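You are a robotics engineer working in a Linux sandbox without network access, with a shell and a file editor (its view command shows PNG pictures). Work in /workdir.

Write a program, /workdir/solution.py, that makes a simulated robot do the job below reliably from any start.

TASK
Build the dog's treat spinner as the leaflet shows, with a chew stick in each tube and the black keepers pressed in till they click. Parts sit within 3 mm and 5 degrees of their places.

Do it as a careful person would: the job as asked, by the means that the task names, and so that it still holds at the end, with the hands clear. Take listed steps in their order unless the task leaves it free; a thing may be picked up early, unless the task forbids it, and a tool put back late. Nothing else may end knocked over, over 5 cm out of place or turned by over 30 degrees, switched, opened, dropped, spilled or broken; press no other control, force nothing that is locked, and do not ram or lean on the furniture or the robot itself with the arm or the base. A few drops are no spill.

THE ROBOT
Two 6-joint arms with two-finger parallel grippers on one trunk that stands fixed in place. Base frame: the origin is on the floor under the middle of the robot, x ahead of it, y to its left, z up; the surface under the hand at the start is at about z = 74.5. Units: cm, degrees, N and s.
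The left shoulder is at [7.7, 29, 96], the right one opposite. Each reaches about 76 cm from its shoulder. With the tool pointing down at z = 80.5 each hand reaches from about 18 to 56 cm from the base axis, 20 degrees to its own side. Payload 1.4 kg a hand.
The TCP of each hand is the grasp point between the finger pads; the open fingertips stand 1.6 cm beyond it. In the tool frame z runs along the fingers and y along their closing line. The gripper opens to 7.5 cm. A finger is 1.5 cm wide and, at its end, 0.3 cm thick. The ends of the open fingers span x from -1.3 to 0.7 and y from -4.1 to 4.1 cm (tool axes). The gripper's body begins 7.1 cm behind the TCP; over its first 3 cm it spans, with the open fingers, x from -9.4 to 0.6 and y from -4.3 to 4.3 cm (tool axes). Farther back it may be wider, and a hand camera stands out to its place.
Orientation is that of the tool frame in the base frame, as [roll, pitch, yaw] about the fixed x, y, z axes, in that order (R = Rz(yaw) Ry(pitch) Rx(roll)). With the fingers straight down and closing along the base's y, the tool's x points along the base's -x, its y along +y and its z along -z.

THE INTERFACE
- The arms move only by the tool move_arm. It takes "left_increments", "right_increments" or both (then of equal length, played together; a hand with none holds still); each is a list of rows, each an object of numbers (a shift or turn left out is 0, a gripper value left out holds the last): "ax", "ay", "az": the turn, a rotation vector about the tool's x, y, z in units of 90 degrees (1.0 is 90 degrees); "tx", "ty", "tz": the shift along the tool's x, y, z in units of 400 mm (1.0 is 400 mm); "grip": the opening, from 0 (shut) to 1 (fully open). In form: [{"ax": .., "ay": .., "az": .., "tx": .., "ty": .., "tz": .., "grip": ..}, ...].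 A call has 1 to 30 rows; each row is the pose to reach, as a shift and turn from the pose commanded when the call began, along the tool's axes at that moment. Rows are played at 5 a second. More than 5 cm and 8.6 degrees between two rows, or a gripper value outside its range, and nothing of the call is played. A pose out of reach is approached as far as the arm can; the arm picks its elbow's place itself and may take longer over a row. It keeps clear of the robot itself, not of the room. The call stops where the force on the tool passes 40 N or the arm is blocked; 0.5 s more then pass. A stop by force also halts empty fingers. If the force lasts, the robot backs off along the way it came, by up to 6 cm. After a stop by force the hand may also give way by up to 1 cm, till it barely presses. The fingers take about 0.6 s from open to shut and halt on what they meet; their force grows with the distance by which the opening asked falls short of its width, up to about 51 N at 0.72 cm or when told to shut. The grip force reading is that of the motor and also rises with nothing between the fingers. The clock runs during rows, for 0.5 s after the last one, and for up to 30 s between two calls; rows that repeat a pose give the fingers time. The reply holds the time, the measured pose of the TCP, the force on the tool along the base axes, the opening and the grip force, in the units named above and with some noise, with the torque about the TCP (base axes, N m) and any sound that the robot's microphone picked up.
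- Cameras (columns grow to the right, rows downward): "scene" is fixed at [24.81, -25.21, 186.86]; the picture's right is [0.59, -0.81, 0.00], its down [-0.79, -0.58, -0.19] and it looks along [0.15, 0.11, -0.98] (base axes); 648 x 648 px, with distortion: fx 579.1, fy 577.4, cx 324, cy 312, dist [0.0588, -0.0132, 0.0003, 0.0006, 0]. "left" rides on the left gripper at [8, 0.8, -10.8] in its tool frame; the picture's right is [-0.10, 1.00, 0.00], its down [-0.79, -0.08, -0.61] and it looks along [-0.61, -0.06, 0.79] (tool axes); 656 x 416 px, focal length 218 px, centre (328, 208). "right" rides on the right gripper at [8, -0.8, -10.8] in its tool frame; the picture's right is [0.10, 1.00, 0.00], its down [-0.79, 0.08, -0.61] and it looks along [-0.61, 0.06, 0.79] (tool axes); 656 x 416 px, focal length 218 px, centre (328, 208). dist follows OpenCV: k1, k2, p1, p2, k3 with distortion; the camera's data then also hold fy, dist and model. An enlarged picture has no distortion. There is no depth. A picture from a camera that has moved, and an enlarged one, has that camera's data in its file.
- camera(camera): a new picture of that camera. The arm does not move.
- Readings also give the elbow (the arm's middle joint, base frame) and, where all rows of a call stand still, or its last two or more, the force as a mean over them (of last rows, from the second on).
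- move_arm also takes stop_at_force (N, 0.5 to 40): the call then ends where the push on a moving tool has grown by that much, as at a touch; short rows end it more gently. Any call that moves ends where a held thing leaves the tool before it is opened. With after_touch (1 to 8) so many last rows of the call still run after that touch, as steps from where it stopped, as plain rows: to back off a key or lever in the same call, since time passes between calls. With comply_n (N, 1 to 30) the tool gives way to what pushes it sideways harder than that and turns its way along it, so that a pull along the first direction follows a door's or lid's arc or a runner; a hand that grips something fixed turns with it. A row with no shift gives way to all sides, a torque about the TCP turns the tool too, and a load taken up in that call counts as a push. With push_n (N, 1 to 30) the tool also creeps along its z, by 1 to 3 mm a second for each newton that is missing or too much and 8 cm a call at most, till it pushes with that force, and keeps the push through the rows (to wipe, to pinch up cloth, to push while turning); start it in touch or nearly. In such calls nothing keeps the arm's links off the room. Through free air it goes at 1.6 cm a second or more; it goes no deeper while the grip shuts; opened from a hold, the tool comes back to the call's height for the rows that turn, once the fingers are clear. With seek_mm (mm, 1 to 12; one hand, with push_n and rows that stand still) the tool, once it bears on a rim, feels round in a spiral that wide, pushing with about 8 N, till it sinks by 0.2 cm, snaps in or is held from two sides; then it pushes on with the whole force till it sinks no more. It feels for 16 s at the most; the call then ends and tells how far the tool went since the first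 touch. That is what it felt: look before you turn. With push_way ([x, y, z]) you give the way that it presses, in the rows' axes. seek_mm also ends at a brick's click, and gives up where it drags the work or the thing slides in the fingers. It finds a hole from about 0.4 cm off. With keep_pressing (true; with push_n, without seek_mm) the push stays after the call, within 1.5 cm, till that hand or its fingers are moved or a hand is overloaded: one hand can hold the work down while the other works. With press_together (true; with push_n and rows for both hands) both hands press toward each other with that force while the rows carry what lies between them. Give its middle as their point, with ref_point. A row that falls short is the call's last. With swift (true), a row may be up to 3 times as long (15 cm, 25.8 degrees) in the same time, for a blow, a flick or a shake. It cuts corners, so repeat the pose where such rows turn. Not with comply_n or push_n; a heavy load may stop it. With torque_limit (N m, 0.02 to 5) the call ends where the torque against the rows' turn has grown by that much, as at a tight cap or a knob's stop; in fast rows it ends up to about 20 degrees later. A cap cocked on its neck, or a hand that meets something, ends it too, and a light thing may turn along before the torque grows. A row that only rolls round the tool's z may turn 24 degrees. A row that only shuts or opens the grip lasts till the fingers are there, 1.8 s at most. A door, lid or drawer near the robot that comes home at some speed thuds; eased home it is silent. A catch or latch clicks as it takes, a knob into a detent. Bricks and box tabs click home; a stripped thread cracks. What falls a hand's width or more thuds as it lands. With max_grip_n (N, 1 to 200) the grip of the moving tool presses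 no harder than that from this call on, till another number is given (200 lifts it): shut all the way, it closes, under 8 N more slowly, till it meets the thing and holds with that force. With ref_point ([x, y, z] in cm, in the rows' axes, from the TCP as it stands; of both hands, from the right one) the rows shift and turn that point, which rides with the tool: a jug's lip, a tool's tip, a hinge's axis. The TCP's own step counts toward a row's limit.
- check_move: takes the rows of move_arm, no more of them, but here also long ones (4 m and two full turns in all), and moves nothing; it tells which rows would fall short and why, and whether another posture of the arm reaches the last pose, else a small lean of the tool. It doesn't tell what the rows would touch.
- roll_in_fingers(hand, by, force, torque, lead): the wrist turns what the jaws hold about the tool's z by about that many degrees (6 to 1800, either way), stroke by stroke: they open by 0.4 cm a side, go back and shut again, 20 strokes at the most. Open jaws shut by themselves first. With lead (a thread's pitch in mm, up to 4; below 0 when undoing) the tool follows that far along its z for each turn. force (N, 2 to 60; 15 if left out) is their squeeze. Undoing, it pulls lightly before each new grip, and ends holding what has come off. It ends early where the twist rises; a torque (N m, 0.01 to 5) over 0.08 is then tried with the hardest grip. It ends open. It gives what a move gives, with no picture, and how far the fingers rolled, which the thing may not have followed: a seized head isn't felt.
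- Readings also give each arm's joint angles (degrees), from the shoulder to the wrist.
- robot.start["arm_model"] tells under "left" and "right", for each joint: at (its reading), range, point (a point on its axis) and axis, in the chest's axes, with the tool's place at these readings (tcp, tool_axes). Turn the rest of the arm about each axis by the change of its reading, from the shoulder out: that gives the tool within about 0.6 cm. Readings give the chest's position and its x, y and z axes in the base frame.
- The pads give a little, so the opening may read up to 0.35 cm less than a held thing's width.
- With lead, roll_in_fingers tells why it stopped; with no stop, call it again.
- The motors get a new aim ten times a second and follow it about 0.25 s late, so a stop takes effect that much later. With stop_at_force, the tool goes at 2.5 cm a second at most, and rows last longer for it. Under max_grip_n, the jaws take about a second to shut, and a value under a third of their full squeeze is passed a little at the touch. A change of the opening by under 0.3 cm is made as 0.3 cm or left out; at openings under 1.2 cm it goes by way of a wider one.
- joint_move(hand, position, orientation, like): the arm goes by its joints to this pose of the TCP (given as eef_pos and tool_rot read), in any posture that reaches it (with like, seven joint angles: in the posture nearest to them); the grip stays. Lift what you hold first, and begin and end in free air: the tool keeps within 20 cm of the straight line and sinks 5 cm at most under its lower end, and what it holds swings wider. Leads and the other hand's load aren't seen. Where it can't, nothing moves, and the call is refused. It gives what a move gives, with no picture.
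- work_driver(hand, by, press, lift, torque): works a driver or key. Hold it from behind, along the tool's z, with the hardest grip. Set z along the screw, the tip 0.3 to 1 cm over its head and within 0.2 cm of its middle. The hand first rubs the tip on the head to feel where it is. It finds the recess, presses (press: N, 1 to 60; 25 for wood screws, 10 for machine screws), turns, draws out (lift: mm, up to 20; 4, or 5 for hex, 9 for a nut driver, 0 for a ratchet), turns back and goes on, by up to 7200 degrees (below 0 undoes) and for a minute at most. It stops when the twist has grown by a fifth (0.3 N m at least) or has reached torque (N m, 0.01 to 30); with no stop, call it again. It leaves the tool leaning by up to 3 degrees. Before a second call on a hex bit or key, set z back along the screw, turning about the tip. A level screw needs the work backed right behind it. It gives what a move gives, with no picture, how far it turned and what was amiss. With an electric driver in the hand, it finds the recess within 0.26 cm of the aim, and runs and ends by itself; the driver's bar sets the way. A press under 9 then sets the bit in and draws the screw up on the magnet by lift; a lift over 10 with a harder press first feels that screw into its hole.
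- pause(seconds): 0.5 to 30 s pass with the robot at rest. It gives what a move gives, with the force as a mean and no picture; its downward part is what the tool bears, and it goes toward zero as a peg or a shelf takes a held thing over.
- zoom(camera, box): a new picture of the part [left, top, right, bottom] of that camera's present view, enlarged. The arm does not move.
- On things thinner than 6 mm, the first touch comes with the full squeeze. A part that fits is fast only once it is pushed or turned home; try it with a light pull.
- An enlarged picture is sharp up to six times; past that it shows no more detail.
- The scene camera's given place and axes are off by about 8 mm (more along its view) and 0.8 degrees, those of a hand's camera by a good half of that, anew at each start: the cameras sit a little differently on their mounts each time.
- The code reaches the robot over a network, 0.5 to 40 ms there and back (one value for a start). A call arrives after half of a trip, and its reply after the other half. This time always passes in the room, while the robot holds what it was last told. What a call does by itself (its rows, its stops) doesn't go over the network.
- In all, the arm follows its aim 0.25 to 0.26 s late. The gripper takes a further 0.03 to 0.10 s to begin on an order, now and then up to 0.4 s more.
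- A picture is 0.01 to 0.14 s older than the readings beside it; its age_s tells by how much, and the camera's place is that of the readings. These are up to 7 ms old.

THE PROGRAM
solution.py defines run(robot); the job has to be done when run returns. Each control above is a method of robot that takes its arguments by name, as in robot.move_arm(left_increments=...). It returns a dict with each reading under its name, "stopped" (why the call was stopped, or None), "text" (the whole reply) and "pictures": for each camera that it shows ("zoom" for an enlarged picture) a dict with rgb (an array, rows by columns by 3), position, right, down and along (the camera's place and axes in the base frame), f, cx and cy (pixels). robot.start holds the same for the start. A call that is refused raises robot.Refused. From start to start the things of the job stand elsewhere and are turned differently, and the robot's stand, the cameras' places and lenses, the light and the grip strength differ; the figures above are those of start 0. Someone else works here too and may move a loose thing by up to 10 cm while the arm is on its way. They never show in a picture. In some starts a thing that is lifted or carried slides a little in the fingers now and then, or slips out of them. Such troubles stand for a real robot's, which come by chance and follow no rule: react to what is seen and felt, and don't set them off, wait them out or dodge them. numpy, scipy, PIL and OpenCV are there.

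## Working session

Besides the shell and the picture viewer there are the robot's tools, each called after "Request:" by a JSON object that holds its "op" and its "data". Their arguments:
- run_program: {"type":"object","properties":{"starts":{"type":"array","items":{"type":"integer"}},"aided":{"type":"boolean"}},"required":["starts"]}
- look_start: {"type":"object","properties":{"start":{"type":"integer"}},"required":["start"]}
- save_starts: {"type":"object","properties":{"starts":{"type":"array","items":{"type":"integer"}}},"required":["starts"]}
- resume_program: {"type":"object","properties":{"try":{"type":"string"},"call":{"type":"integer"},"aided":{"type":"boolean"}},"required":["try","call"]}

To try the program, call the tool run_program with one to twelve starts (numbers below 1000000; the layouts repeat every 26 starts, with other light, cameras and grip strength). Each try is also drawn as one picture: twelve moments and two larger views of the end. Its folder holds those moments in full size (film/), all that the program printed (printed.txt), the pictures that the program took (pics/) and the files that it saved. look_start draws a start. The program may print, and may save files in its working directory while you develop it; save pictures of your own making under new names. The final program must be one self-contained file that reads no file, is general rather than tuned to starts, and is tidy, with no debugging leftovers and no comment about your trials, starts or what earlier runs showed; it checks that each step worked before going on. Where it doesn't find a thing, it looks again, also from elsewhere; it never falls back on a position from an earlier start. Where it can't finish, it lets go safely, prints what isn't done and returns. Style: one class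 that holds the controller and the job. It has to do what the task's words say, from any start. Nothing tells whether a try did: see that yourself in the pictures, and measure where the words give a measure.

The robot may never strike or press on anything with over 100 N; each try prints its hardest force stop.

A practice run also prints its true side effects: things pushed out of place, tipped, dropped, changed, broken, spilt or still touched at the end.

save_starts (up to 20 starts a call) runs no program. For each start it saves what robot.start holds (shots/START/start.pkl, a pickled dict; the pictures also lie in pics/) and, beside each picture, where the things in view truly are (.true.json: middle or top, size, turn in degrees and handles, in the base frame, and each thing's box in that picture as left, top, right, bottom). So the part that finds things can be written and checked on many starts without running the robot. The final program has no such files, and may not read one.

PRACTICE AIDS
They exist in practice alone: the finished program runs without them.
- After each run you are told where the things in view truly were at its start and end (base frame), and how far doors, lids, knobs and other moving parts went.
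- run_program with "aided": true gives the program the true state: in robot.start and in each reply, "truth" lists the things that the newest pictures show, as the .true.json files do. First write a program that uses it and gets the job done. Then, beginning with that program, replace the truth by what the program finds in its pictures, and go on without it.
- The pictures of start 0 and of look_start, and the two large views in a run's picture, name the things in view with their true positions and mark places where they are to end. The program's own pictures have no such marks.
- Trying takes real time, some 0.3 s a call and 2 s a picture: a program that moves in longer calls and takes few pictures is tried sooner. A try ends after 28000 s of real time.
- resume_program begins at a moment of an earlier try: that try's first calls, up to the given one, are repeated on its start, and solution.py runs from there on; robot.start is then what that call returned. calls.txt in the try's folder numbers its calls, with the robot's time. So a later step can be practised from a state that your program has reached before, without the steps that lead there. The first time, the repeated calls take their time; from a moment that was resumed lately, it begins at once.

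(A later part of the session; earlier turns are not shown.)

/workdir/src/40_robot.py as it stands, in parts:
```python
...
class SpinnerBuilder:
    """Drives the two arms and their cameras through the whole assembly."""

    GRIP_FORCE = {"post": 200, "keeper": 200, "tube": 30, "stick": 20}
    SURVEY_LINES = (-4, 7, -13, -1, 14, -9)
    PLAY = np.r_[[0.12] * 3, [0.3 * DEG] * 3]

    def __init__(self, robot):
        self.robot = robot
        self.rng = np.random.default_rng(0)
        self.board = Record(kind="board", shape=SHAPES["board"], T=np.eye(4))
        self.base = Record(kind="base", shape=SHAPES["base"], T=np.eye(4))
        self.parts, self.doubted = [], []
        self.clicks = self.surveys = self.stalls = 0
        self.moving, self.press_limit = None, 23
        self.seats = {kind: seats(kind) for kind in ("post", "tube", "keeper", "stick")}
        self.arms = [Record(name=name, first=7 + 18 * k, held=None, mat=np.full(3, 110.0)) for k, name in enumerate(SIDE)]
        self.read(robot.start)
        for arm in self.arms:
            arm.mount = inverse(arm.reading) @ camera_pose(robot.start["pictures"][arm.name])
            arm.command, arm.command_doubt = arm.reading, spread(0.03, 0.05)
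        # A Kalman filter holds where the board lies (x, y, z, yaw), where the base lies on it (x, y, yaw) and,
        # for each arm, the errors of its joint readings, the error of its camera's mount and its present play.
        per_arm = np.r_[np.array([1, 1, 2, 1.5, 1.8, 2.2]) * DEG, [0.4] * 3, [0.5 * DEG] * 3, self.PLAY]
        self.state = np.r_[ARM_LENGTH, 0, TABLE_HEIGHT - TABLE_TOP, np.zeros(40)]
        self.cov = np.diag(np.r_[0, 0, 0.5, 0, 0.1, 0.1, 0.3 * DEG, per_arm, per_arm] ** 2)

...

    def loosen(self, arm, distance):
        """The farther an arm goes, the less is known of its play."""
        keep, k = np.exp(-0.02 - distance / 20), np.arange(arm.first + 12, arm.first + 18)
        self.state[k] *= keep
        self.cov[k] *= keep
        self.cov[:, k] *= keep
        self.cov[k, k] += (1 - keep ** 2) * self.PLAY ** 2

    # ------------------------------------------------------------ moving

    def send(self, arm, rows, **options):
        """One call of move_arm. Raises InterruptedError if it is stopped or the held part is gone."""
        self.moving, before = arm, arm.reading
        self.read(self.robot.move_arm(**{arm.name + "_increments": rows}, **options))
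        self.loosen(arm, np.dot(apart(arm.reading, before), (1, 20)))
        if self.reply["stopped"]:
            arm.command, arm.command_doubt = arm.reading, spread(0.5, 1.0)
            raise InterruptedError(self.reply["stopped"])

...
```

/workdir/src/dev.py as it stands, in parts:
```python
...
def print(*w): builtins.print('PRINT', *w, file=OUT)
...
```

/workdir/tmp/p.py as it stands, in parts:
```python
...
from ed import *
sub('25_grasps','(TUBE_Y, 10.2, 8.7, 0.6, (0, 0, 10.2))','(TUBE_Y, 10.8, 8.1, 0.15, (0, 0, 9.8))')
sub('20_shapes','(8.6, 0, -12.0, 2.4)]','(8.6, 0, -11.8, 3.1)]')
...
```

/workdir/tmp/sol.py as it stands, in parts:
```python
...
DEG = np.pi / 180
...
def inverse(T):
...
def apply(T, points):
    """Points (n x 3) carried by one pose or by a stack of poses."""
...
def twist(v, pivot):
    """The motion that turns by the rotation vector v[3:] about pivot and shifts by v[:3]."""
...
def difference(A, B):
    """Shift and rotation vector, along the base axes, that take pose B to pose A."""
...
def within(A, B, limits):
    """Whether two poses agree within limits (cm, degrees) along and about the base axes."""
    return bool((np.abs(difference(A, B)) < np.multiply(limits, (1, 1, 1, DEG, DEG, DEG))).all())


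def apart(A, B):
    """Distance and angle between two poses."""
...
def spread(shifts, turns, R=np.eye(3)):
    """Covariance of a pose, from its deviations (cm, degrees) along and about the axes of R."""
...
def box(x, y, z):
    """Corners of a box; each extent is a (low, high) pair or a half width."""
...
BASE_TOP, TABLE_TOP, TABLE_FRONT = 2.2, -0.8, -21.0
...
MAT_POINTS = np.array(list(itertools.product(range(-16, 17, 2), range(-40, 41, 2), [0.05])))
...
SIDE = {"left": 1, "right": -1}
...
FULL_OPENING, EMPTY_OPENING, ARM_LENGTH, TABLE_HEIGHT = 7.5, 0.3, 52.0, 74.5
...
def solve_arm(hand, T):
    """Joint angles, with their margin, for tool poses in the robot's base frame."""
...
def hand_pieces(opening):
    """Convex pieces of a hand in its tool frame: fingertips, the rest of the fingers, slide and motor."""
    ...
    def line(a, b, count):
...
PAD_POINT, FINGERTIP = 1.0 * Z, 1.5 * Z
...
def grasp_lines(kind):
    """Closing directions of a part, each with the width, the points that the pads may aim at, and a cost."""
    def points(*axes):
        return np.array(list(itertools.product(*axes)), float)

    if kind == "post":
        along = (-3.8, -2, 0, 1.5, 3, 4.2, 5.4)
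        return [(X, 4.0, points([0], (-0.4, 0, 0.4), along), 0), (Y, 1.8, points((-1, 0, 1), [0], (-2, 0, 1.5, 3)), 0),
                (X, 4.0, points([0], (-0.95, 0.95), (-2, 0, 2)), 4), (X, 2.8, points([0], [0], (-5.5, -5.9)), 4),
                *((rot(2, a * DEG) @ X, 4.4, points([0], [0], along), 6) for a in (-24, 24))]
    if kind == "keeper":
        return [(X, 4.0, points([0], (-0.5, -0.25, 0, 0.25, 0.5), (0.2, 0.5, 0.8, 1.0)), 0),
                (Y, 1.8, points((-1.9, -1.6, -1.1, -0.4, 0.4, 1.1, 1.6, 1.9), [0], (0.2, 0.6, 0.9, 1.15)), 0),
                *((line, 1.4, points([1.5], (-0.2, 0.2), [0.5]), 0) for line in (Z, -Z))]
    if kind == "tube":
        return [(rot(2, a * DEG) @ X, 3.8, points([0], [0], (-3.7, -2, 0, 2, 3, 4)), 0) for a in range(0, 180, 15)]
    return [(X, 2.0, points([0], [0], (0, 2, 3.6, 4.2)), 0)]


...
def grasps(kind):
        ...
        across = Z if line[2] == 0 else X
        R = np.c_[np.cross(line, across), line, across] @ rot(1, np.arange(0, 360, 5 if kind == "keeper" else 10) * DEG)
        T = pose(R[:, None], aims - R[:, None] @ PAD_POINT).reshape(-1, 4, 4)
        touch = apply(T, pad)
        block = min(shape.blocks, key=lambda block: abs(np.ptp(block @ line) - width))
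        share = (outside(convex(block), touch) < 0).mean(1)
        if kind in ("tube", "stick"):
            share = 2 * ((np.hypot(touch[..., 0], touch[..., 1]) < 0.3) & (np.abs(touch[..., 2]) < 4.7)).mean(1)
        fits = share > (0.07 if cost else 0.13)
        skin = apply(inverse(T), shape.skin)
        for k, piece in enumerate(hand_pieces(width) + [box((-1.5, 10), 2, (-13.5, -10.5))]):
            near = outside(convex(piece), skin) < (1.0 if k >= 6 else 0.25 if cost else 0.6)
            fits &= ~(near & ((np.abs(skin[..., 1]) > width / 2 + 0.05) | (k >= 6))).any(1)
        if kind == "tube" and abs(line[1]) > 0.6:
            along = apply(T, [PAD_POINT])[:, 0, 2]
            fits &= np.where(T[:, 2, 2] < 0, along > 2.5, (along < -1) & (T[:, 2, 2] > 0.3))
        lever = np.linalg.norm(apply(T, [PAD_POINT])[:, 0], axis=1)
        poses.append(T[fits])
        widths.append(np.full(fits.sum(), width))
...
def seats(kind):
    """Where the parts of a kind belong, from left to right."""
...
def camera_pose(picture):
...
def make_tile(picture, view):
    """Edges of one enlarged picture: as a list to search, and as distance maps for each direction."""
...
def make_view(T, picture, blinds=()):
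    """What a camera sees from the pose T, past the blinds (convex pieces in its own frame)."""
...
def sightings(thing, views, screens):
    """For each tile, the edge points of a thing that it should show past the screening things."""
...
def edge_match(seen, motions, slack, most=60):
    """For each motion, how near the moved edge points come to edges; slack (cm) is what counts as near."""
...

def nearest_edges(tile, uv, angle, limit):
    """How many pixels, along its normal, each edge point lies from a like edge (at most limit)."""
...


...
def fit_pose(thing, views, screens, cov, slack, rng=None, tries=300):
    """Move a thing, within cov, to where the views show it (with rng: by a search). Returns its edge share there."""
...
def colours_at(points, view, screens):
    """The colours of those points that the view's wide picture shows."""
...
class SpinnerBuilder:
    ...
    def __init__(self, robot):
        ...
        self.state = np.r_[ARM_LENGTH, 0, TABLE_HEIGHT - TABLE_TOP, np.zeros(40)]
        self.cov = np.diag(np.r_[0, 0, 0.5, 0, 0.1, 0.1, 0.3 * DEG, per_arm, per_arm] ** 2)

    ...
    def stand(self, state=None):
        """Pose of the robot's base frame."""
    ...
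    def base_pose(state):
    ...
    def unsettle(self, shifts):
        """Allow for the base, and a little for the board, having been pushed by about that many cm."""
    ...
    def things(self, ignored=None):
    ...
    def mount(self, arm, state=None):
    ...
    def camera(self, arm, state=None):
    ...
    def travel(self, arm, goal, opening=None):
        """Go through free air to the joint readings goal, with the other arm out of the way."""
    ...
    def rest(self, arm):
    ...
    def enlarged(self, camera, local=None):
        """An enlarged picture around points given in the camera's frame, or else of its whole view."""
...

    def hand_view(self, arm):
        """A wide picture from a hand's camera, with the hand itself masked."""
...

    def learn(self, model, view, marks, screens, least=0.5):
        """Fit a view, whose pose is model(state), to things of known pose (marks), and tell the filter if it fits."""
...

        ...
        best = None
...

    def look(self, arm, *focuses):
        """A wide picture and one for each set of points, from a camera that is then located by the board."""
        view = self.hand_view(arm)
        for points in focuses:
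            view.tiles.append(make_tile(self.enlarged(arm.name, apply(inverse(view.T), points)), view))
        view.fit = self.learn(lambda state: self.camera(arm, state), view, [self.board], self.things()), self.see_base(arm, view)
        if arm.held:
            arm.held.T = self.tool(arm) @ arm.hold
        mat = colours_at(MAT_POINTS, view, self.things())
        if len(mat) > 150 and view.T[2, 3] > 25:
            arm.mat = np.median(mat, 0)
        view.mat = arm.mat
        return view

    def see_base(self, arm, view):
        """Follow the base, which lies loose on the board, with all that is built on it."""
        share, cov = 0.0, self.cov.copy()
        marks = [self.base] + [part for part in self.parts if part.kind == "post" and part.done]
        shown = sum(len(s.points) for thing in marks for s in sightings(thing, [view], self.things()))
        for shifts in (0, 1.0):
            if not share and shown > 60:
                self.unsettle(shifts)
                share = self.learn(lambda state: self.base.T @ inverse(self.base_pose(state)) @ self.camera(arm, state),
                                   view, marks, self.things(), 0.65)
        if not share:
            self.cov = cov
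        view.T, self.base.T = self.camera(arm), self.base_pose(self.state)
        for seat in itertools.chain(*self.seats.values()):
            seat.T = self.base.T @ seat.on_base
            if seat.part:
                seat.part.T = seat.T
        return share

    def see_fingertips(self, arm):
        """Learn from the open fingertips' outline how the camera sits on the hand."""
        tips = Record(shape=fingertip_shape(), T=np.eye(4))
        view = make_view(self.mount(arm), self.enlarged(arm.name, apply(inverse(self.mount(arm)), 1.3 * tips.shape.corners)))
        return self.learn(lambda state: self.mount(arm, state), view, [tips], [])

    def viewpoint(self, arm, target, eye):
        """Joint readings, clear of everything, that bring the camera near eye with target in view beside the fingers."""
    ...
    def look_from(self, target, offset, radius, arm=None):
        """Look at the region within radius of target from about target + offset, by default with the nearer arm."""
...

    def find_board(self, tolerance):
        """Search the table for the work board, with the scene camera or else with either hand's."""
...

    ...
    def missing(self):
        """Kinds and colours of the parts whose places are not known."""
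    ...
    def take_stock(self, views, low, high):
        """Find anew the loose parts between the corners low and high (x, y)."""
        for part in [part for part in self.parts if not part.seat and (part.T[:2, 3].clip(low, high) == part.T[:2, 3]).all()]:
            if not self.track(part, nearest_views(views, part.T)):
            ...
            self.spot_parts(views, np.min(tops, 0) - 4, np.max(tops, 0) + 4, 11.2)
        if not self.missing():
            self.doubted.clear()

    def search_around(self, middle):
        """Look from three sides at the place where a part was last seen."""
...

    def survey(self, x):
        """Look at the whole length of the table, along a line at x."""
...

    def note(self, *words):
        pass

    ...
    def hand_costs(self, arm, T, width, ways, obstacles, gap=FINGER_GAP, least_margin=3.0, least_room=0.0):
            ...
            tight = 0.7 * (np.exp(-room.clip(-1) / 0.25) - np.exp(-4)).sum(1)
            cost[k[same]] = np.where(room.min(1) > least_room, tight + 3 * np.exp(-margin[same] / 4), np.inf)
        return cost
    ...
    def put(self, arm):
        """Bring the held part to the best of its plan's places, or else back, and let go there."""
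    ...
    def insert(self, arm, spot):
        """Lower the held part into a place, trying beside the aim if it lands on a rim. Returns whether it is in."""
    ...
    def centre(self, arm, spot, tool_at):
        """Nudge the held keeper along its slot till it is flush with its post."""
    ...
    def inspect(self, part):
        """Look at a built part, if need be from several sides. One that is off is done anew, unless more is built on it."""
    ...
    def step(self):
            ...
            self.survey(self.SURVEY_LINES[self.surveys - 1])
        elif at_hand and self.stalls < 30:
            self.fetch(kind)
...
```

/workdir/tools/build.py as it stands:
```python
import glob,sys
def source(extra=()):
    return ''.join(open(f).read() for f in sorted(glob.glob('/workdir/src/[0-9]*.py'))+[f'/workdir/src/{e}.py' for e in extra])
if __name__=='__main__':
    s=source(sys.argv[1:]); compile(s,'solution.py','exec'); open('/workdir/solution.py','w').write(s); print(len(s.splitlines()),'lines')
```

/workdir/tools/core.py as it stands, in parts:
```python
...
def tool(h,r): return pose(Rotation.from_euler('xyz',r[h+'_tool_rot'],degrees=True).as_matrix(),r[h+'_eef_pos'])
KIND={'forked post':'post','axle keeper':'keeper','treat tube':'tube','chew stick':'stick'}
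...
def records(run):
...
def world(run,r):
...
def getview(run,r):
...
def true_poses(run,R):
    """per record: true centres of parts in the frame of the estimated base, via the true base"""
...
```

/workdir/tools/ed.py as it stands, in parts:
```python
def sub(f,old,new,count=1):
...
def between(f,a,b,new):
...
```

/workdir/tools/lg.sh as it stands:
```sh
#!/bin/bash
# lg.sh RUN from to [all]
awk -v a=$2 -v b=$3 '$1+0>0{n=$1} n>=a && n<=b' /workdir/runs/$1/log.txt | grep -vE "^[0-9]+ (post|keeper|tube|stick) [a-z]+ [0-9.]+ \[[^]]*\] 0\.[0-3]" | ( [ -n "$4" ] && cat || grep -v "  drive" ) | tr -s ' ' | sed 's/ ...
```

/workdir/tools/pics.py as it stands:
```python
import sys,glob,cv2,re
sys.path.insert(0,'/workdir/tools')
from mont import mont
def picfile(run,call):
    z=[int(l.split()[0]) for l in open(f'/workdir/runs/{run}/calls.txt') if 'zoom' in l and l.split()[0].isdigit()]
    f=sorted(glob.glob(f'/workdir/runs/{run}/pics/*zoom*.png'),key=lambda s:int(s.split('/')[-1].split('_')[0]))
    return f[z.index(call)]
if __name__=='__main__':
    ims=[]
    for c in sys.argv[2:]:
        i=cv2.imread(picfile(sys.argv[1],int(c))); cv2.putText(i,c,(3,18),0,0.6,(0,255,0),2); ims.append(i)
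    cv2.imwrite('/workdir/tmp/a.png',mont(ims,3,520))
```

View /workdir/tmp/a.png

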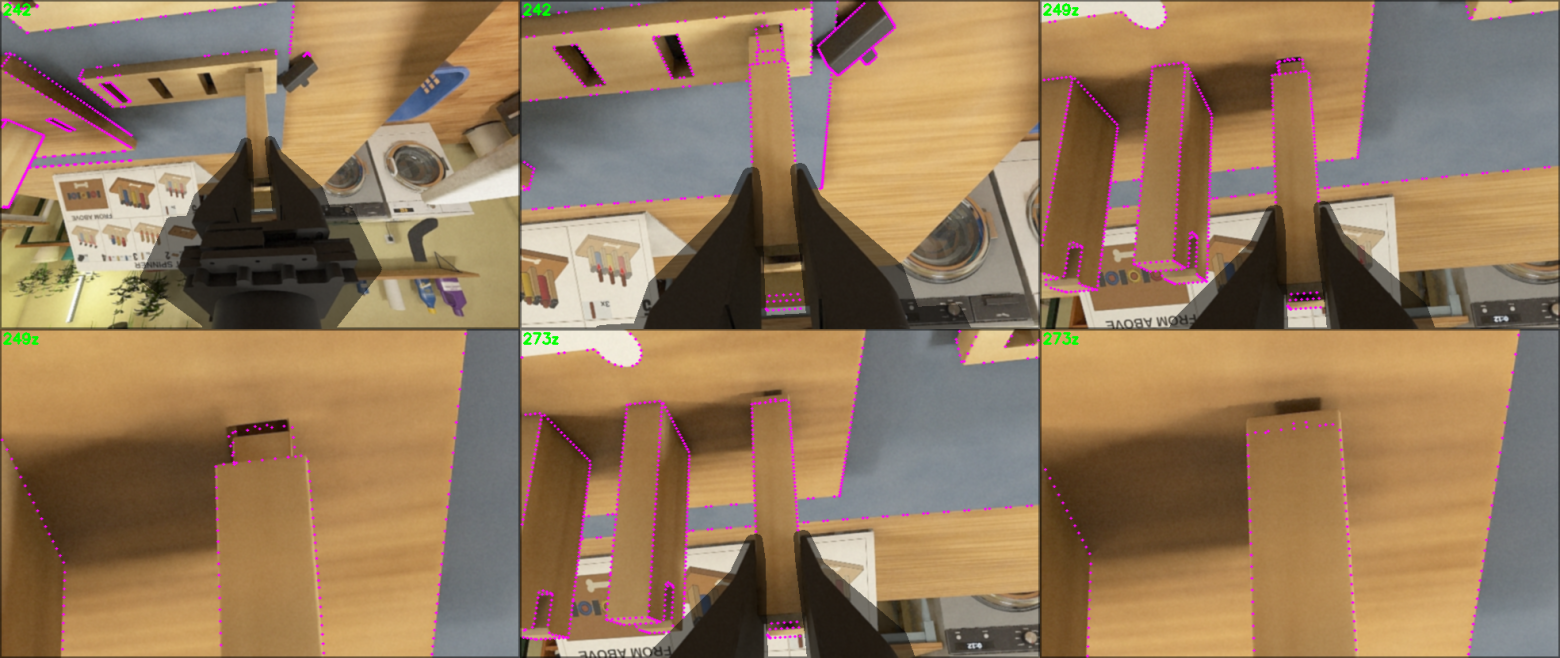

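```bash
cd /workdir && cat > tmp/th.py <<'E'
import sys; sys.path.insert(0,'/workdir/tools')
from core import *
np.set_printoptions(precision=2,suppress=True)
run=sys.argv[1]; R=records(run); c=np.r_[centre(int(run.split('start')[1])%26),75.3]
for n,r in R.items():
    held=[p for p in r['parts'] if p[4]]
    if int(sys.argv[2])<=n<=int(sys.argv[3]) and held:
        h=held[0]; T=[t for t in r['truth'] if KIND.get(t['name'])==h[0]]
        t=min(T,key=lambda t:np.linalg.norm(t['centre']-c-h[2][:3,3]))
        print(n,'est',h[2][:3,3],'axis',h[2][:2,2]*57,'true',t['centre']-c,t['tilt'],'err',h[2][:3,3]-t['centre']+c)
E
python3 tmp/th.py 019_start24 240 388 | cut -c1-130; tools/lg.sh 019_start24 232 238 | cut -c1-120;  tools/lg.sh 019_start24 372 388 | cut -c1-120
```

```text
242 est [-4.06 37.27  9.37] axis [0.2  0.42] true [-4.1 37.2  7.6] 1 err [0.04 0.07 1.77]
245 est [-0.14  9.33 10.31] axis [ 0.1  -0.51] true [-0.3  9.3 10.2] 4 err [0.16 0.03 0.11]
249 est [-0.33  9.36  8.66] axis [ 0.45 -0.35] true [-0.6  9.4  8.6] 5 err [ 0.27 -0.04  0.06]
260 est [-0.29  9.46  8.71] axis [ 0.25 -0.22] true [-0.6  9.5  8.7] 6 err [ 0.31 -0.04  0.01]
273 est [0.09 9.3  7.36] axis [-0.62  0.38] true [-0.4  9.4  7.3] 4 err [ 0.49 -0.1   0.06]
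278 est [0.04 9.24 8.86] axis [ 0.53 -0.06] true [-0.2  9.3  8.8] 4 err [ 0.24 -0.06  0.06]
289 est [-0.24  9.37  8.79] axis [-0.1  -0.25] true [-0.5  9.4  8.8] 4 err [ 0.26 -0.03 -0.01]
300 est [-0.15  9.27  8.96] axis [-0.15 -0.2 ] true [-0.4  9.3  8.9] 5 err [ 0.25 -0.03  0.06]
313 est [0.09 9.32 9.11] axis [-0.22  0.14] true [-0.1  9.3  9.1] 5 err [0.19 0.02 0.01]
323 est [-0.45  9.15  8.59] axis [ 0.25 -0.28] true [-0.7  9.2  8.5] 4 err [ 0.25 -0.05  0.09]
335 est [0.26 9.16 9.22] axis [-0.39 -0.06] true [0.  9.2 9.1] 5 err [ 0.26 -0.04  0.12]
345 est [-0.42  9.58  8.75] axis [ 0.27 -0.07] true [-0.6  9.6  8.7] 4 err [ 0.18 -0.02  0.05]
356 est [-0.18  9.38  7.31] axis [-0.02  0.45] true [-0.4  9.4  7.3] 4 err [ 0.22 -0.02  0.01]
361 est [0.13 9.15 9.04] axis [-0.05  0.21] true [0.  9.2 9. ] 4 err [ 0.13 -0.05  0.04]
371 est [-0.24  9.11  8.79] axis [0.02 0.08] true [-0.5  9.1  8.7] 3 err [0.26 0.01 0.09]
382 est [-0.17  9.27  7.17] axis [-0.25 -0.16] true [-0.3  9.3  7.1] 3 err [ 0.13 -0.03  0.07]
232 track post 0.94 [-0.05 -0.03 -0.19 0.52 0.14 -0.12]
232 PLAN post left 4.2 1.8 [-3.95 37.23 6.3] z [0.5 0. -0.87] x [-0.87 -0. -0.5] [[-1. 0. 1.5]]
236 track post 0.92 [-0. -0.01 -0.07 -0.26 -0.08 -0.05]
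373 sink 1.15 0 [0.11 0.16 1.41] [-0.2 0.4 0.8]
374 sink 0.72 0 [0.13 0.33 1.23] [-0.9 -0.4 8.5]
375 sink 1.23 4 [-0.12 0.22 0.98] [0.1 0.4 -0.7]
376 sink 0.72 0 [0.01 0.2 0.62] [2.3 0. -1.]
377 sink 0.28 0 [-0. 0.19 0.41] [0. 0.1 4.9]
378 sink -0.15 0 [0.1 0.26 0.26] [-5.3 1.8 4.9]
379 sink 0.21 0 [0.11 0.21 0.39] [1.6 -0.4 0.5]
382 hold [0.96 0.94] 0.88 [0.03 0.01 -0.04 -0.08 0.47 -0.1]
382 in [-0.19 0. 0.38 0.16 0.22 0.31]
383 grip 3.85 3.84 0.1 F [-0.8 0.5 -0.1]
388 track post 0.93 [-0.05 0.02 0.04 -0.09 -0.14 -0.46]
388 INSPECT post True [0.96 0.9] [-0.05 0.02 0.04 -0.09 -0.14 -0.46]
388 PLAN tube right 14.3 3.8 [-4.76 -31.33 4.83] z [0.27 -0.22 -0.94] x [-0.73 0.59 -0.35] [[0. 0. 0.]]
```

```bash
cd /workdir && cat > tmp/ms.py <<'E'
import sys,time; sys.path.insert(0,'/workdir/tools')
from core import *
np.set_printoptions(precision=2,suppress=True)
run=sys.argv[1]; R=records(run); c=np.r_[centre(int(run.split('start')[1])%26),75.3]
for n in map(int,sys.argv[2:]):
    r=R[n]; b,arm=world(run,r); v=getview(run,r); p=arm.held; T=b.tool(arm); T0=p.T
    t=min([t for t in r['truth'] if KIND.get(t['name'])==p.kind],key=lambda t:np.linalg.norm(t['centre']-c-p.T[:3,3]))
    out=[]
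    def rep(sh): out.append('%.2f:%.1f/%.2f'%(sh,p.T[0,2]*57,(p.T[:3,3]-t['centre']+c)[0]))
    rep(fit_pose(p,[v],b.things(),spread((0.15,0.05,0.15),(1,3,1),T[:3,:3]),0.3))
    for k in range(3):
        p.T=T0; rep(fit_pose(p,[v],b.things(),spread((0.8,0.1,0.8),(3,15,3),T[:3,:3]),1.6,b.rng))
    out.append('|')
    for a in (-8,-4,4,8):
        p.T=T@twist(np.r_[0,0,0,0,a*DEG,0],PAD_POINT)@inverse(T)@T0; rep(fit_pose(p,[v],b.things(),spread((0.3,0.05,0.3),(1,3,1),T[:3,:3]),0.3))
    print(n,t['tilt'],*out)
E
python3 tmp/ms.py 019_start24 242 245 249 260 273 278 300 323 356
```

```text
242 1 0.61:6.9/0.07 0.92:-0.6/-0.04 0.83:4.5/0.20 0.92:-0.6/-0.04 | 0.58:-3.0/-0.06 0.61:6.5/0.11 0.61:7.3/0.06 0.53:8.2/-0.36
245 4 0.73:0.7/0.26 0.81:0.8/0.32 0.83:0.8/0.32 0.89:-3.6/0.09 | 0.71:-3.6/0.49 0.71:-3.3/0.52 0.64:1.7/-0.34 0.48:10.0/-0.32
249 5 0.86:2.2/0.32 0.88:2.2/0.33 0.85:2.9/0.34 0.85:2.9/0.34 | 0.77:-4.5/0.37 0.77:-4.4/0.38 0.54:1.6/-0.36 0.39:9.6/-0.18
260 6 0.82:-1.2/0.28 0.86:-2.0/0.17 0.86:-2.0/0.17 0.86:-2.0/0.17 | 0.76:-3.2/0.91 0.76:-3.2/0.91 0.47:7.2/0.08 0.41:8.0/-0.36
273 4 0.88:1.2/0.27 0.92:-2.9/0.14 0.89:2.5/0.27 0.89:2.5/0.27 | 0.68:-10.5/0.43 0.78:0.6/0.57 0.88:1.2/0.26 0.82:8.3/0.28
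278 4 0.83:0.3/0.23 0.93:-3.4/0.10 0.93:-3.4/0.10 0.84:0.3/0.22 | 0.68:-1.1/1.00 0.70:-0.9/1.03 0.65:2.3/-0.15 0.58:8.6/0.09
300 5 0.83:-0.2/0.26 0.84:-0.2/0.27 0.84:-0.2/0.27 0.93:-4.1/0.12 | 0.69:-4.8/0.50 0.70:-1.4/1.08 0.74:1.5/-0.11 0.74:1.7/-0.09
323 4 0.90:2.2/0.21 0.90:2.1/0.21 0.90:2.1/0.21 0.90:2.1/0.21 | 0.72:-2.6/0.69 0.73:-2.5/0.70 0.48:7.2/-0.22 0.58:8.3/0.12
356 4 0.91:0.3/0.18 0.92:0.3/0.17 0.92:0.3/0.17 0.93:-3.2/0.09 | 0.71:-7.4/0.44 0.77:-4.2/0.12 0.88:6.0/0.15 0.41:8.9/-0.10
```

```bash
cd /workdir && cat > tools/holds.py <<'E'
import sys,time; sys.path.insert(0,'/workdir/tools')
from core import *
np.set_printoptions(precision=2,suppress=True)
def old(b,p,v,T,hold):
    best,least=hold,0.4
    for shifts, turns, rng in (((0.15, 0.05, 0.15), (1, 3, 1), None), ((0.8, 0.1, 0.8), (3, 15, 3), b.rng)):
        p.T=T@hold; sh=fit_pose(p,[v],b.things(),spread(shifts,turns,T[:3,:3]),2*shifts[0],rng)
        if sh>least: best,least=inverse(T)@p.T,sh
        if sh>0.65: break
    return best,least
def new(b,p,v,T,hold,margin=0.02,tries=600):
    least=0.4; 
    for size,rng,enough in ((1,None,0.93),(4,b.rng,0.93),(2,b.rng,0.9),(2,b.rng,0.6),(5,b.rng,0)):
        p.T=T@hold; sh=fit_pose(p,[v],b.things(),spread((0.17*size,0.05,0.17*size),(1,3*size,1),T[:3,:3]),0.3*size**0.7,rng,tries)
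        if sh>least+margin: hold,least=inverse(T)@p.T,sh
        if least>enough: break
    return hold,least
M={'old':old,'new':new,'new5':lambda *a:new(*a,margin=0.05)}
res=[]
for run in sys.argv[2:]:
    R=records(run); c=np.r_[centre(int(run.split('start')[1])%26),75.3]; H=None; TP=true_poses(run,R)
    for n,r in R.items():
        if r['hold'] is None: H=None; continue
        if H is None: H={k:r['hold'] for k in M}; cnt=0; n0=n
        cnt+=1
        if cnt>5: continue
        b,arm=world(run,r); v=getview(run,r); p=arm.held; T=b.tool(arm); P0=p.T[:3,3]
        cand=[t for t in TP[n] if t[0]==p.kind]
        if not cand: continue
        t=min(cand,key=lambda t:np.linalg.norm(t[1]-P0)); row=dict(run=run,n=n,n0=n0,kind=p.kind,Y=abs(r['hold'][1,1])>0.7,tilt=t[2]['tilt'])
        for k,f in M.items():
            t0=time.time(); H[k],sh=f(b,p,v,T,H[k]); E=T@H[k]
            row[k]=(sh,E[:3,3]-t[1],np.degrees(np.arccos(E[2,2].clip(-1,1))),time.time()-t0)
        res.append(row)
pickle.dump(res,open(sys.argv[1],'wb'))
E
cat > tools/holdrep.py <<'E'
import pickle,sys,numpy as np
res=sum((pickle.load(open(f,'rb')) for f in sys.argv[1:]),[])
keys=[k for k in res[0] if isinstance(res[0][k],tuple)]
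for kind in ('post','keeper','tube','stick'):
  for Y in (0,1):
    rows=[r for r in res if r['kind']==kind and (r['Y'] if kind in('post','keeper') else 0)==Y]
    if not rows: continue
    for k in keys:
        e=np.array([np.linalg.norm(r[k][1]) for r in rows]); a=np.array([abs(abs(r[k][2]-90)-abs(r['tilt']-90)) for r in rows])
        print(kind,Y,len(rows),k,'share %.2f'%np.mean([r[k][0] for r in rows]),'err',np.percentile(e,[50,90,97,100]).round(2),'ang',np.percentile(a,[50,90,97,100]).round(1),'t%.2f'%np.mean([r[k][3] for r in rows]))
E
(python3 tools/holds.py tmp/h1.pkl 019_start24 019_start21 018_start1 & python3 tools/holds.py tmp/h2.pkl 019_start19 019_start2 017_start0 017_start3; wait); python3 tools/holdrep.py tmp/h1.pkl tmp/h2.pkl
```

```text
post 0 153 old share 0.89 err [0.09 0.18 0.21 0.55] ang [0.3 1.  1.6 2.7] t0.02
post 0 153 new share 0.89 err [0.09 0.17 0.21 0.55] ang [0.3 0.9 1.7 2.7] t0.17
post 0 153 new5 share 0.89 err [0.09 0.16 0.2  0.55] ang [0.3 0.9 1.7 2.7] t0.12
post 1 41 old share 0.85 err [0.14 0.28 0.55 0.57] ang [0.7 1.9 2.6 3.1] t0.03
post 1 41 new share 0.86 err [0.13 0.4  0.57 0.6 ] ang [0.8 1.9 2.5 2.9] t0.23
post 1 41 new5 share 0.85 err [0.16 0.33 0.55 0.58] ang [0.8 2.  2.6 3. ] t0.17
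keeper 0 194 old share 0.84 err [0.11 0.23 0.37 0.46] ang [ 0.6  1.7  5.1 15.5] t0.02
keeper 0 194 new share 0.86 err [0.12 0.23 0.36 0.47] ang [0.6 4.5 6.3 7.9] t0.16
keeper 0 194 new5 share 0.85 err [0.11 0.2  0.33 0.47] ang [0.6 2.6 5.6 6.7] t0.12
keeper 1 98 old share 0.82 err [0.09 0.3  0.46 0.55] ang [0.7 1.3 1.8 4.3] t0.02
keeper 1 98 new share 0.83 err [0.09 0.29 0.41 0.51] ang [0.6 1.2 1.8 4.2] t0.17
keeper 1 98 new5 share 0.83 err [0.1  0.29 0.44 0.53] ang [0.6 1.2 2.2 4.2] t0.13
tube 0 118 old share 0.83 err [0.12 0.25 0.5  1.73] ang [1.  1.7 2.1 2.8] t0.02
tube 0 118 new share 0.84 err [0.13 0.24 0.5  1.73] ang [1.1 1.9 2.1 2.8] t0.25
tube 0 118 new5 share 0.84 err [0.12 0.24 0.5  1.73] ang [1.1 1.8 2.1 2.8] t0.19
stick 0 84 old share 0.79 err [0.14 0.24 0.32 0.37] ang [0.6 1.5 1.8 2. ] t0.04
stick 0 84 new share 0.80 err [0.15 0.25 0.32 0.37] ang [ 0.4  1.1  1.8 10.2] t0.17
stick 0 84 new5 share 0.80 err [0.14 0.24 0.32 0.37] ang [ 0.4  1.1  1.7 10.2] t0.13
```

```bash
cd /workdir && cat tools/ed.py && cat > tmp/e.py <<'E'
import sys; sys.path.insert(0,'/workdir/tools')
from ed import *
sub('10_geom','''    """Whether two poses agree within limits (cm, degrees) along and about the base axes."""
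    return bool((np.abs(difference(A, B)) < np.multiply(limits, (1, 1, 1, DEG, DEG, DEG))).all())''',
'''    """Whether two poses agree within limits (cm, degrees) along and about the axes of B."""
    miss = difference(inverse(B) @ A, np.eye(4)) / (1, 1, 1, DEG, DEG, DEG)
    return bool((np.abs(miss) < limits).all())''')
sub('25_grasps','(Y, 1.8, points((-1, 0, 1), [0], (-2, 0, 1.5, 3)), 0)','(Y, 1.8, points((-1, 0, 1), [0], (-2, 0, 1.5, 3)), 1.5)')
sub('25_grasps','(0.07 if cost else 0.13)','(0.07 if cost > 3 else 0.13)')
sub('25_grasps','0.25 if cost else 0.6','0.25 if cost > 3 else 0.6')
sub('30_vision','''def nearest_edges(''','''def level_motions(seen, pivot, reach, turn):
    """The best few motions over level ground, within reach (cm) and turn (degrees), that lay the points on edges."""
    steps = np.arange(-reach, reach + 1, 1.5)
    grid = np.array(list(itertools.product(steps, steps, [0], [0], [0], np.linspace(-turn, turn, 17) * DEG)))
    merit = np.concatenate([edge_match(seen, twist(some, pivot), 1.2, 150) for some in np.array_split(grid, 8)])
    for _ in range(6):
        v = grid[np.argmax(merit)]
        merit[np.linalg.norm((grid - v) * (1, 1, 0, 0, 0, 30), axis=1) < 4] = 0
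        yield v


def nearest_edges(''')
sub('40_robot','''    PLAY = np''','''    JOINT_ERRORS = np.array([1, 1, 2, 2, 1.8, 2.2]) * DEG
    PLAY = np''')
sub('40_robot','np.r_[np.array([1, 1, 2, 1.5, 1.8, 2.2]) * DEG, [0.4]','np.r_[self.JOINT_ERRORS, [0.4]')
sub('40_robot','''        self.arms = [Record(name=name, first=7 + 18 * k, held=None, mat=np.full(3, 110.0)) for k, name in enumerate(SIDE)]''',
'''        self.arms = [Record(name=name, first=7 + 18 * k, held=None, misses=0, mat=np.full(3, 110.0))
                     for k, name in enumerate(SIDE)]''')
between('40_robot','    def loosen(','    # ------------------------------------------------------------ moving','''    def forget(self, first, sizes, keep=0.0):
        """Keep only a share of what is known of the errors that the state holds from first on."""
        k = first + np.arange(len(sizes))
        self.state[k] *= keep
        self.cov[k] *= keep
        self.cov[:, k] *= keep
        self.cov[k, k] += (1 - keep ** 2) * sizes ** 2

''')
sub('40_robot','''        self.loosen(arm, np.dot(apart(arm.reading, before), (1, 20)))''','''        self.forget(arm.first + 12, self.PLAY, np.exp(-0.02 - np.dot(apart(arm.reading, before), (0.05, 1))))''')
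E
python3 tmp/e.py; grep -n "def forget" -B3 -A14 src/40_robot.py | head -30
```

```text
def sub(f,old,new,count=1):
    p='/workdir/src/'+f+'.py'; s=open(p).read()
    assert s.count(old)>=1,('missing',f,old[:70]); assert count!=1 or s.count(old)==1,('many',f,old[:70])
    open(p,'w').write(s.replace(old,new))
def between(f,a,b,new):
    p='/workdir/src/'+f+'.py'; s=open(p).read(); i=s.index(a); j=s.index(b,i+1) if b else len(s)
    open(p,'w').write(s[:i]+new+s[j:])
79-        q, margin = solve_arm(arm.name, inverse(self.stand()) @ T @ inverse(twist(play, -8 * Z)))
80-        return q - errors, np.minimum(margin, joint_margin(q - errors))
81-
82:    def forget(self, first, sizes, keep=0.0):
83-        """Keep only a share of what is known of the errors that the state holds from first on."""
84-        k = first + np.arange(len(sizes))
85-        self.state[k] *= keep
86-        self.cov[k] *= keep
87-        self.cov[:, k] *= keep
88-        self.cov[k, k] += (1 - keep ** 2) * sizes ** 2
89-
90-    # ------------------------------------------------------------ moving
91-
92-    def send(self, arm, rows, **options):
93-        """One call of move_arm. Raises InterruptedError if it is stopped or the held part is gone."""
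94-        self.moving, before = arm, arm.reading
95-        self.read(self.robot.move_arm(**{arm.name + "_increments": rows}, **options))
96-        self.forget(arm.first + 12, self.PLAY, np.exp(-0.02 - np.dot(apart(arm.reading, before), (0.05, 1))))
```

```bash
cd /workdir && cat > tmp/e.py <<'E'
import sys; sys.path.insert(0,'/workdir/tools')
from ed import *
between('50_see','    def hand_view(','    def learn(','''    def hand_view(self, arm, *focuses):
        """A wide picture from a hand's camera and one for each set of points, with the hand itself masked."""
        picture = self.enlarged(arm.name)
        arm.reading = camera_pose(picture) @ inverse(arm.mount)
        arm.q = solve_arm(arm.name, arm.reading)[0]
        blinds = [apply(inverse(self.mount(arm)), piece) for piece in hand_pieces(arm.opening)]
        view = make_view(self.camera(arm), picture, blinds)
        view.tiles += [make_tile(self.enlarged(arm.name, apply(inverse(view.T), points)), view) for points in focuses]
        return view

''')
between('50_see','    def look(self','    def see_fingertips(','''    def look(self, arm, *focuses):
        """A view from a hand's camera, which is located by the board and the base."""
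        view = self.hand_view(arm, *focuses)
        by_board = self.learn(functools.partial(self.camera, arm), view, [self.board], self.things())
        view.fit = by_board, self.see_base(arm, view, by_board > 0.7)
        arm.misses = 0 if any(view.fit) else arm.misses + 1
        if arm.held:
            arm.held.T = self.tool(arm) @ arm.hold
        mat = colours_at(MAT_POINTS, view, self.things())
        if by_board and len(mat) > 150 and view.T[2, 3] > 25:
            arm.mat = np.median(mat, 0)
        view.mat = arm.mat
        return view

    def see_base(self, arm, view, far):
        """Follow the loose base, with all that is built on it: near its last place and then, if allowed, far from it."""
        def model(state):
            return self.base.T @ inverse(self.base_pose(state)) @ self.camera(arm, state)

        share, state, cov = 0.0, self.state, self.cov
        marks = [self.base] + [part for part in self.parts if part.kind == "post" and part.done]
        seen = [s for thing in marks for s in sightings(thing, [view], self.things())]
        shown = sum(len(s.points) for s in seen)
        moves = level_motions(seen, self.base.T[:3, 3], 12, 48) if far and shown > 150 else []
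        for k, move in enumerate(itertools.chain([np.zeros(6)] * 2 * (shown > 60), moves)):
            self.state, self.cov = state.copy(), cov.copy()
            self.state[4:7] += move[[0, 1, 5]]
            self.unsettle(min(k, 1))
            share = self.learn(model, view, marks, self.things(), 0.65 if k < 2 else 0.78)
            if share:
                break
        else:
            self.state, self.cov = state, cov
        view.T, self.base.T = self.camera(arm), self.base_pose(self.state)
        for seat in itertools.chain(*self.seats.values()):
            T = self.base.T @ seat.on_base
            seat.T, seat.way = T, T[:3, :3] @ seat.T[:3, :3].T @ seat.way
            if seat.part:
                seat.part.T = seat.T
        return share

''')
between('50_see','    def find_board(',None,'''    def find_board(self):
        """Search the table for the work board, with the scene camera or else with either hand's."""
        for arm in [None] + self.arms:
            if arm:
                self.travel(arm, self.viewpoint(arm, np.zeros(3), np.array([-15, 8 * SIDE[arm.name], 45])))
                view, doubt = self.hand_view(arm), spread(1.0, 2.5)
            else:
                picture = self.enlarged("scene")
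                view, doubt = make_view(self.stand() @ camera_pose(picture), picture), spread(1.2, 0.8)
            seen, fits = sightings(self.board, [view], []) + sightings(self.base, [view], []), []
            for move in level_motions(seen, np.zeros(3), 22.5, 20):
                guess = Record(shape=self.board.shape, T=twist(move, np.zeros(3)))
                fits.append((fit_pose(guess, [view], [], doubt, 1.2, self.rng), inverse(self.stand()) @ guess.T))
            share, T = max(fits, key=lambda fit: fit[0])
            if share > 0.45:
                self.forget(0, np.array([1.5, 1.5, 0.5, 1.5 * DEG]))
                self.state[:4] = *T[:2, 3], TABLE_HEIGHT - TABLE_TOP, np.arctan2(T[1, 0], T[0, 0])
                return

    def calibrate(self, arm):
        """Learn an arm's errors anew by looking at the board from above. Returns whether that has worked."""
        self.forget(arm.first, self.JOINT_ERRORS)
        arm.misses = np.inf
        for y in (16, 30, 4):
            target = np.array([-4, y * SIDE[arm.name], 1])
            self.travel(arm, self.viewpoint(arm, target, target + (-6, 0, 38)), FULL_OPENING)
            self.see_fingertips(arm)
            view = self.hand_view(arm, target + box(15, 15, 3))
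            for marks in ([self.board, self.base], [self.board]):
                if self.learn(functools.partial(self.camera, arm), view, marks, self.things(), 0.7):
                    arm.misses = 0
                    return True
        return False

''')
between('60_find','    def survey(','    def note(','''    def survey(self):
        """Locate the board and the arms, and look at the whole length of the table, each time along another line."""
        x, views = self.SURVEY_LINES[self.surveys], []
        self.surveys += 1
        for arm in self.arms:
            self.rest(arm)
        self.find_board()
        for arm in self.arms:
            for k in range(5 * self.calibrate(arm)):
                views.append(self.look_from(np.array([x, 12 * k * SIDE[arm.name], 1]), (6 * (-1) ** k, 0, 38), 15, arm))
        self.take_stock(views, (x - 17, -60), (x + 22, 58))

''')
sub('60_find','''        """Find anew the loose parts between the corners low and high (x, y)."""
''','''        """Find anew the loose parts between the corners low and high (x, y), in the views that could be located."""
        views = [view for view in views if any(view.fit)]
        if not views:
            return
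''')
between('90_job','        if not self.missing():\n            self.surveys = 0','        elif at_hand and self.stalls','''        astray = any(arm.misses > 3 for arm in self.arms)
        if not (astray or self.missing()):
            self.surveys = 0
        if holder:
            self.put(holder)
        elif astray and self.surveys == len(self.SURVEY_LINES):
            return False
        elif astray:
            self.survey()
        elif self.doubted:
            self.search_around(self.doubted.pop())
        elif unchecked:
            self.inspect(unchecked)
        elif self.missing() and self.surveys < (2 if at_hand else len(self.SURVEY_LINES)):
            self.survey()
''')
sub('70_plan','tight + 3 * np.exp(-margin[same] / 4)','tight + 7 * np.exp(-margin[same] / 3.3)')
sub('40_robot','np.r_[0, 0, 0.5, 0, 0.1,','np.r_[0, 0, 0, 0, 0.1,')
E
python3 tmp/e.py; grep -n "lose\|missing" runs/019_start21/log.txt | head -3; tools/lg.sh 019_start21 30 34 | cut -c1-130 | head -30;  tools/lg.sh 019_start21 60 65 | grep -v track | cut -c1-130 | head; for r in 018_start8 018_start9; do tools/lg.sh $r 60 66 | grep -v track | cut -c1-130 | head -4; done
```

```text
33 post wood 0.72 [2.8 18.2 0.8] 0.94 [2.82 18.17 0.83] [0. 1. -0.01]
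33 post wood 0.7 [-18.8 29.4 0.8] 0.88 [-18.58 29.39 0.57] [-0.2 0.98 -0.07]
33 post wood 0.7 [-14.8 3.8 0.8] 0.94 [-14.71 3.88 0.93] [0. 1. 0.]
33 post wood 0.69 [-15.6 21.8 1.6] 0.89 [-15.44 21.61 1.7] [0.08 0.95 -0.29]
33 tube red 0.69 [-11.2 -47.8 1.6] 0.76 [-11.39 -47.94 0.95] [-0.95 -0.32 -0.04]
33 tube yellow 0.63 [-15.6 -3.4 4.8] 0.87 [-15.51 -3.24 4.71] [-0. -0. 1.]
33 tube blue 0.67 [-1.2 -27.4 4.8] 0.88 [-1.12 -27.3 4.88] [-0. -0. 1.]
33 keeper black 0.75 [-15.2 17.8 0.8] 0.77 [-15.36 17.65 0.88] [-0.01 1. -0.]
33 keeper black 0.71 [-8. 29.8 0.8] 0.82 [-8.09 29.95 0.82] [-0.01 1. 0.03]
33 keeper black 0.7 [-16.8 12.2 0.] 0.87 [-16.75 12.32 0.88] [0.01 1. -0.04]
33 stick brown 0.68 [-12.4 -35. 4.8] 0.9 [-12.49 -35.03 4.73] [0.01 -0. 1.]
33 stick brown 0.65 [-12.4 -21. 4.8] 0.92 [-12.52 -21.11 4.81] [0. -0.02 1.]
33 stick brown 0.62 [-19.6 -47.4 3.2] 0.51 [-19.58 -47.39 3.25] [-1. -0. -0.01]
33 stick brown 0.62 [-12.4 -28.2 4.8] 0.92 [-12.5 -27.99 4.86] [0.01 0.01 1.]
65 keeper black 0.7 [5.4 32.2 0.8] 0.81 [5.4 32.05 0.83] [0.02 1. 0.]
65 PLAN post left 32.6 4.0 [-14.71 3.88 0.93] z [0.45 -0.21 -0.87] x [-0.79 0.36 -0.5] [[0. 0. 5.4]]
65 keeper black 0.45 [24.2 -5.8 5.6] 0.5 [25.26 -5.56 4.67] [0.12 -0.64 0.76]
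65 PLAN post left 9.1 4.0 [-9.6 25.46 2.66] z [0.07 0.58 -0.81] x [-0.4 -0.73 -0.56] [[0. 0.4 0.]]
66 post wood 0.62 [-3.4 32.6 3.2] 0.47 [-3.63 33.08 2.91] [0.11 0.99 -0.02]
66 post wood 0.59 [-3.4 27.4 3.2] 0.42 [-3.69 27.2 2.57] [-0.1 0.99 0.03]
66 post wood 0.58 [5.4 32.2 0.8] 0.9 [5.25 32.63 1.02] [0. 1. -0.02]
66 keeper black 0.51 [23. -17.8 4.] 0.44 [23. -17.73 4.44] [-0.01 -0.5 0.87]
```

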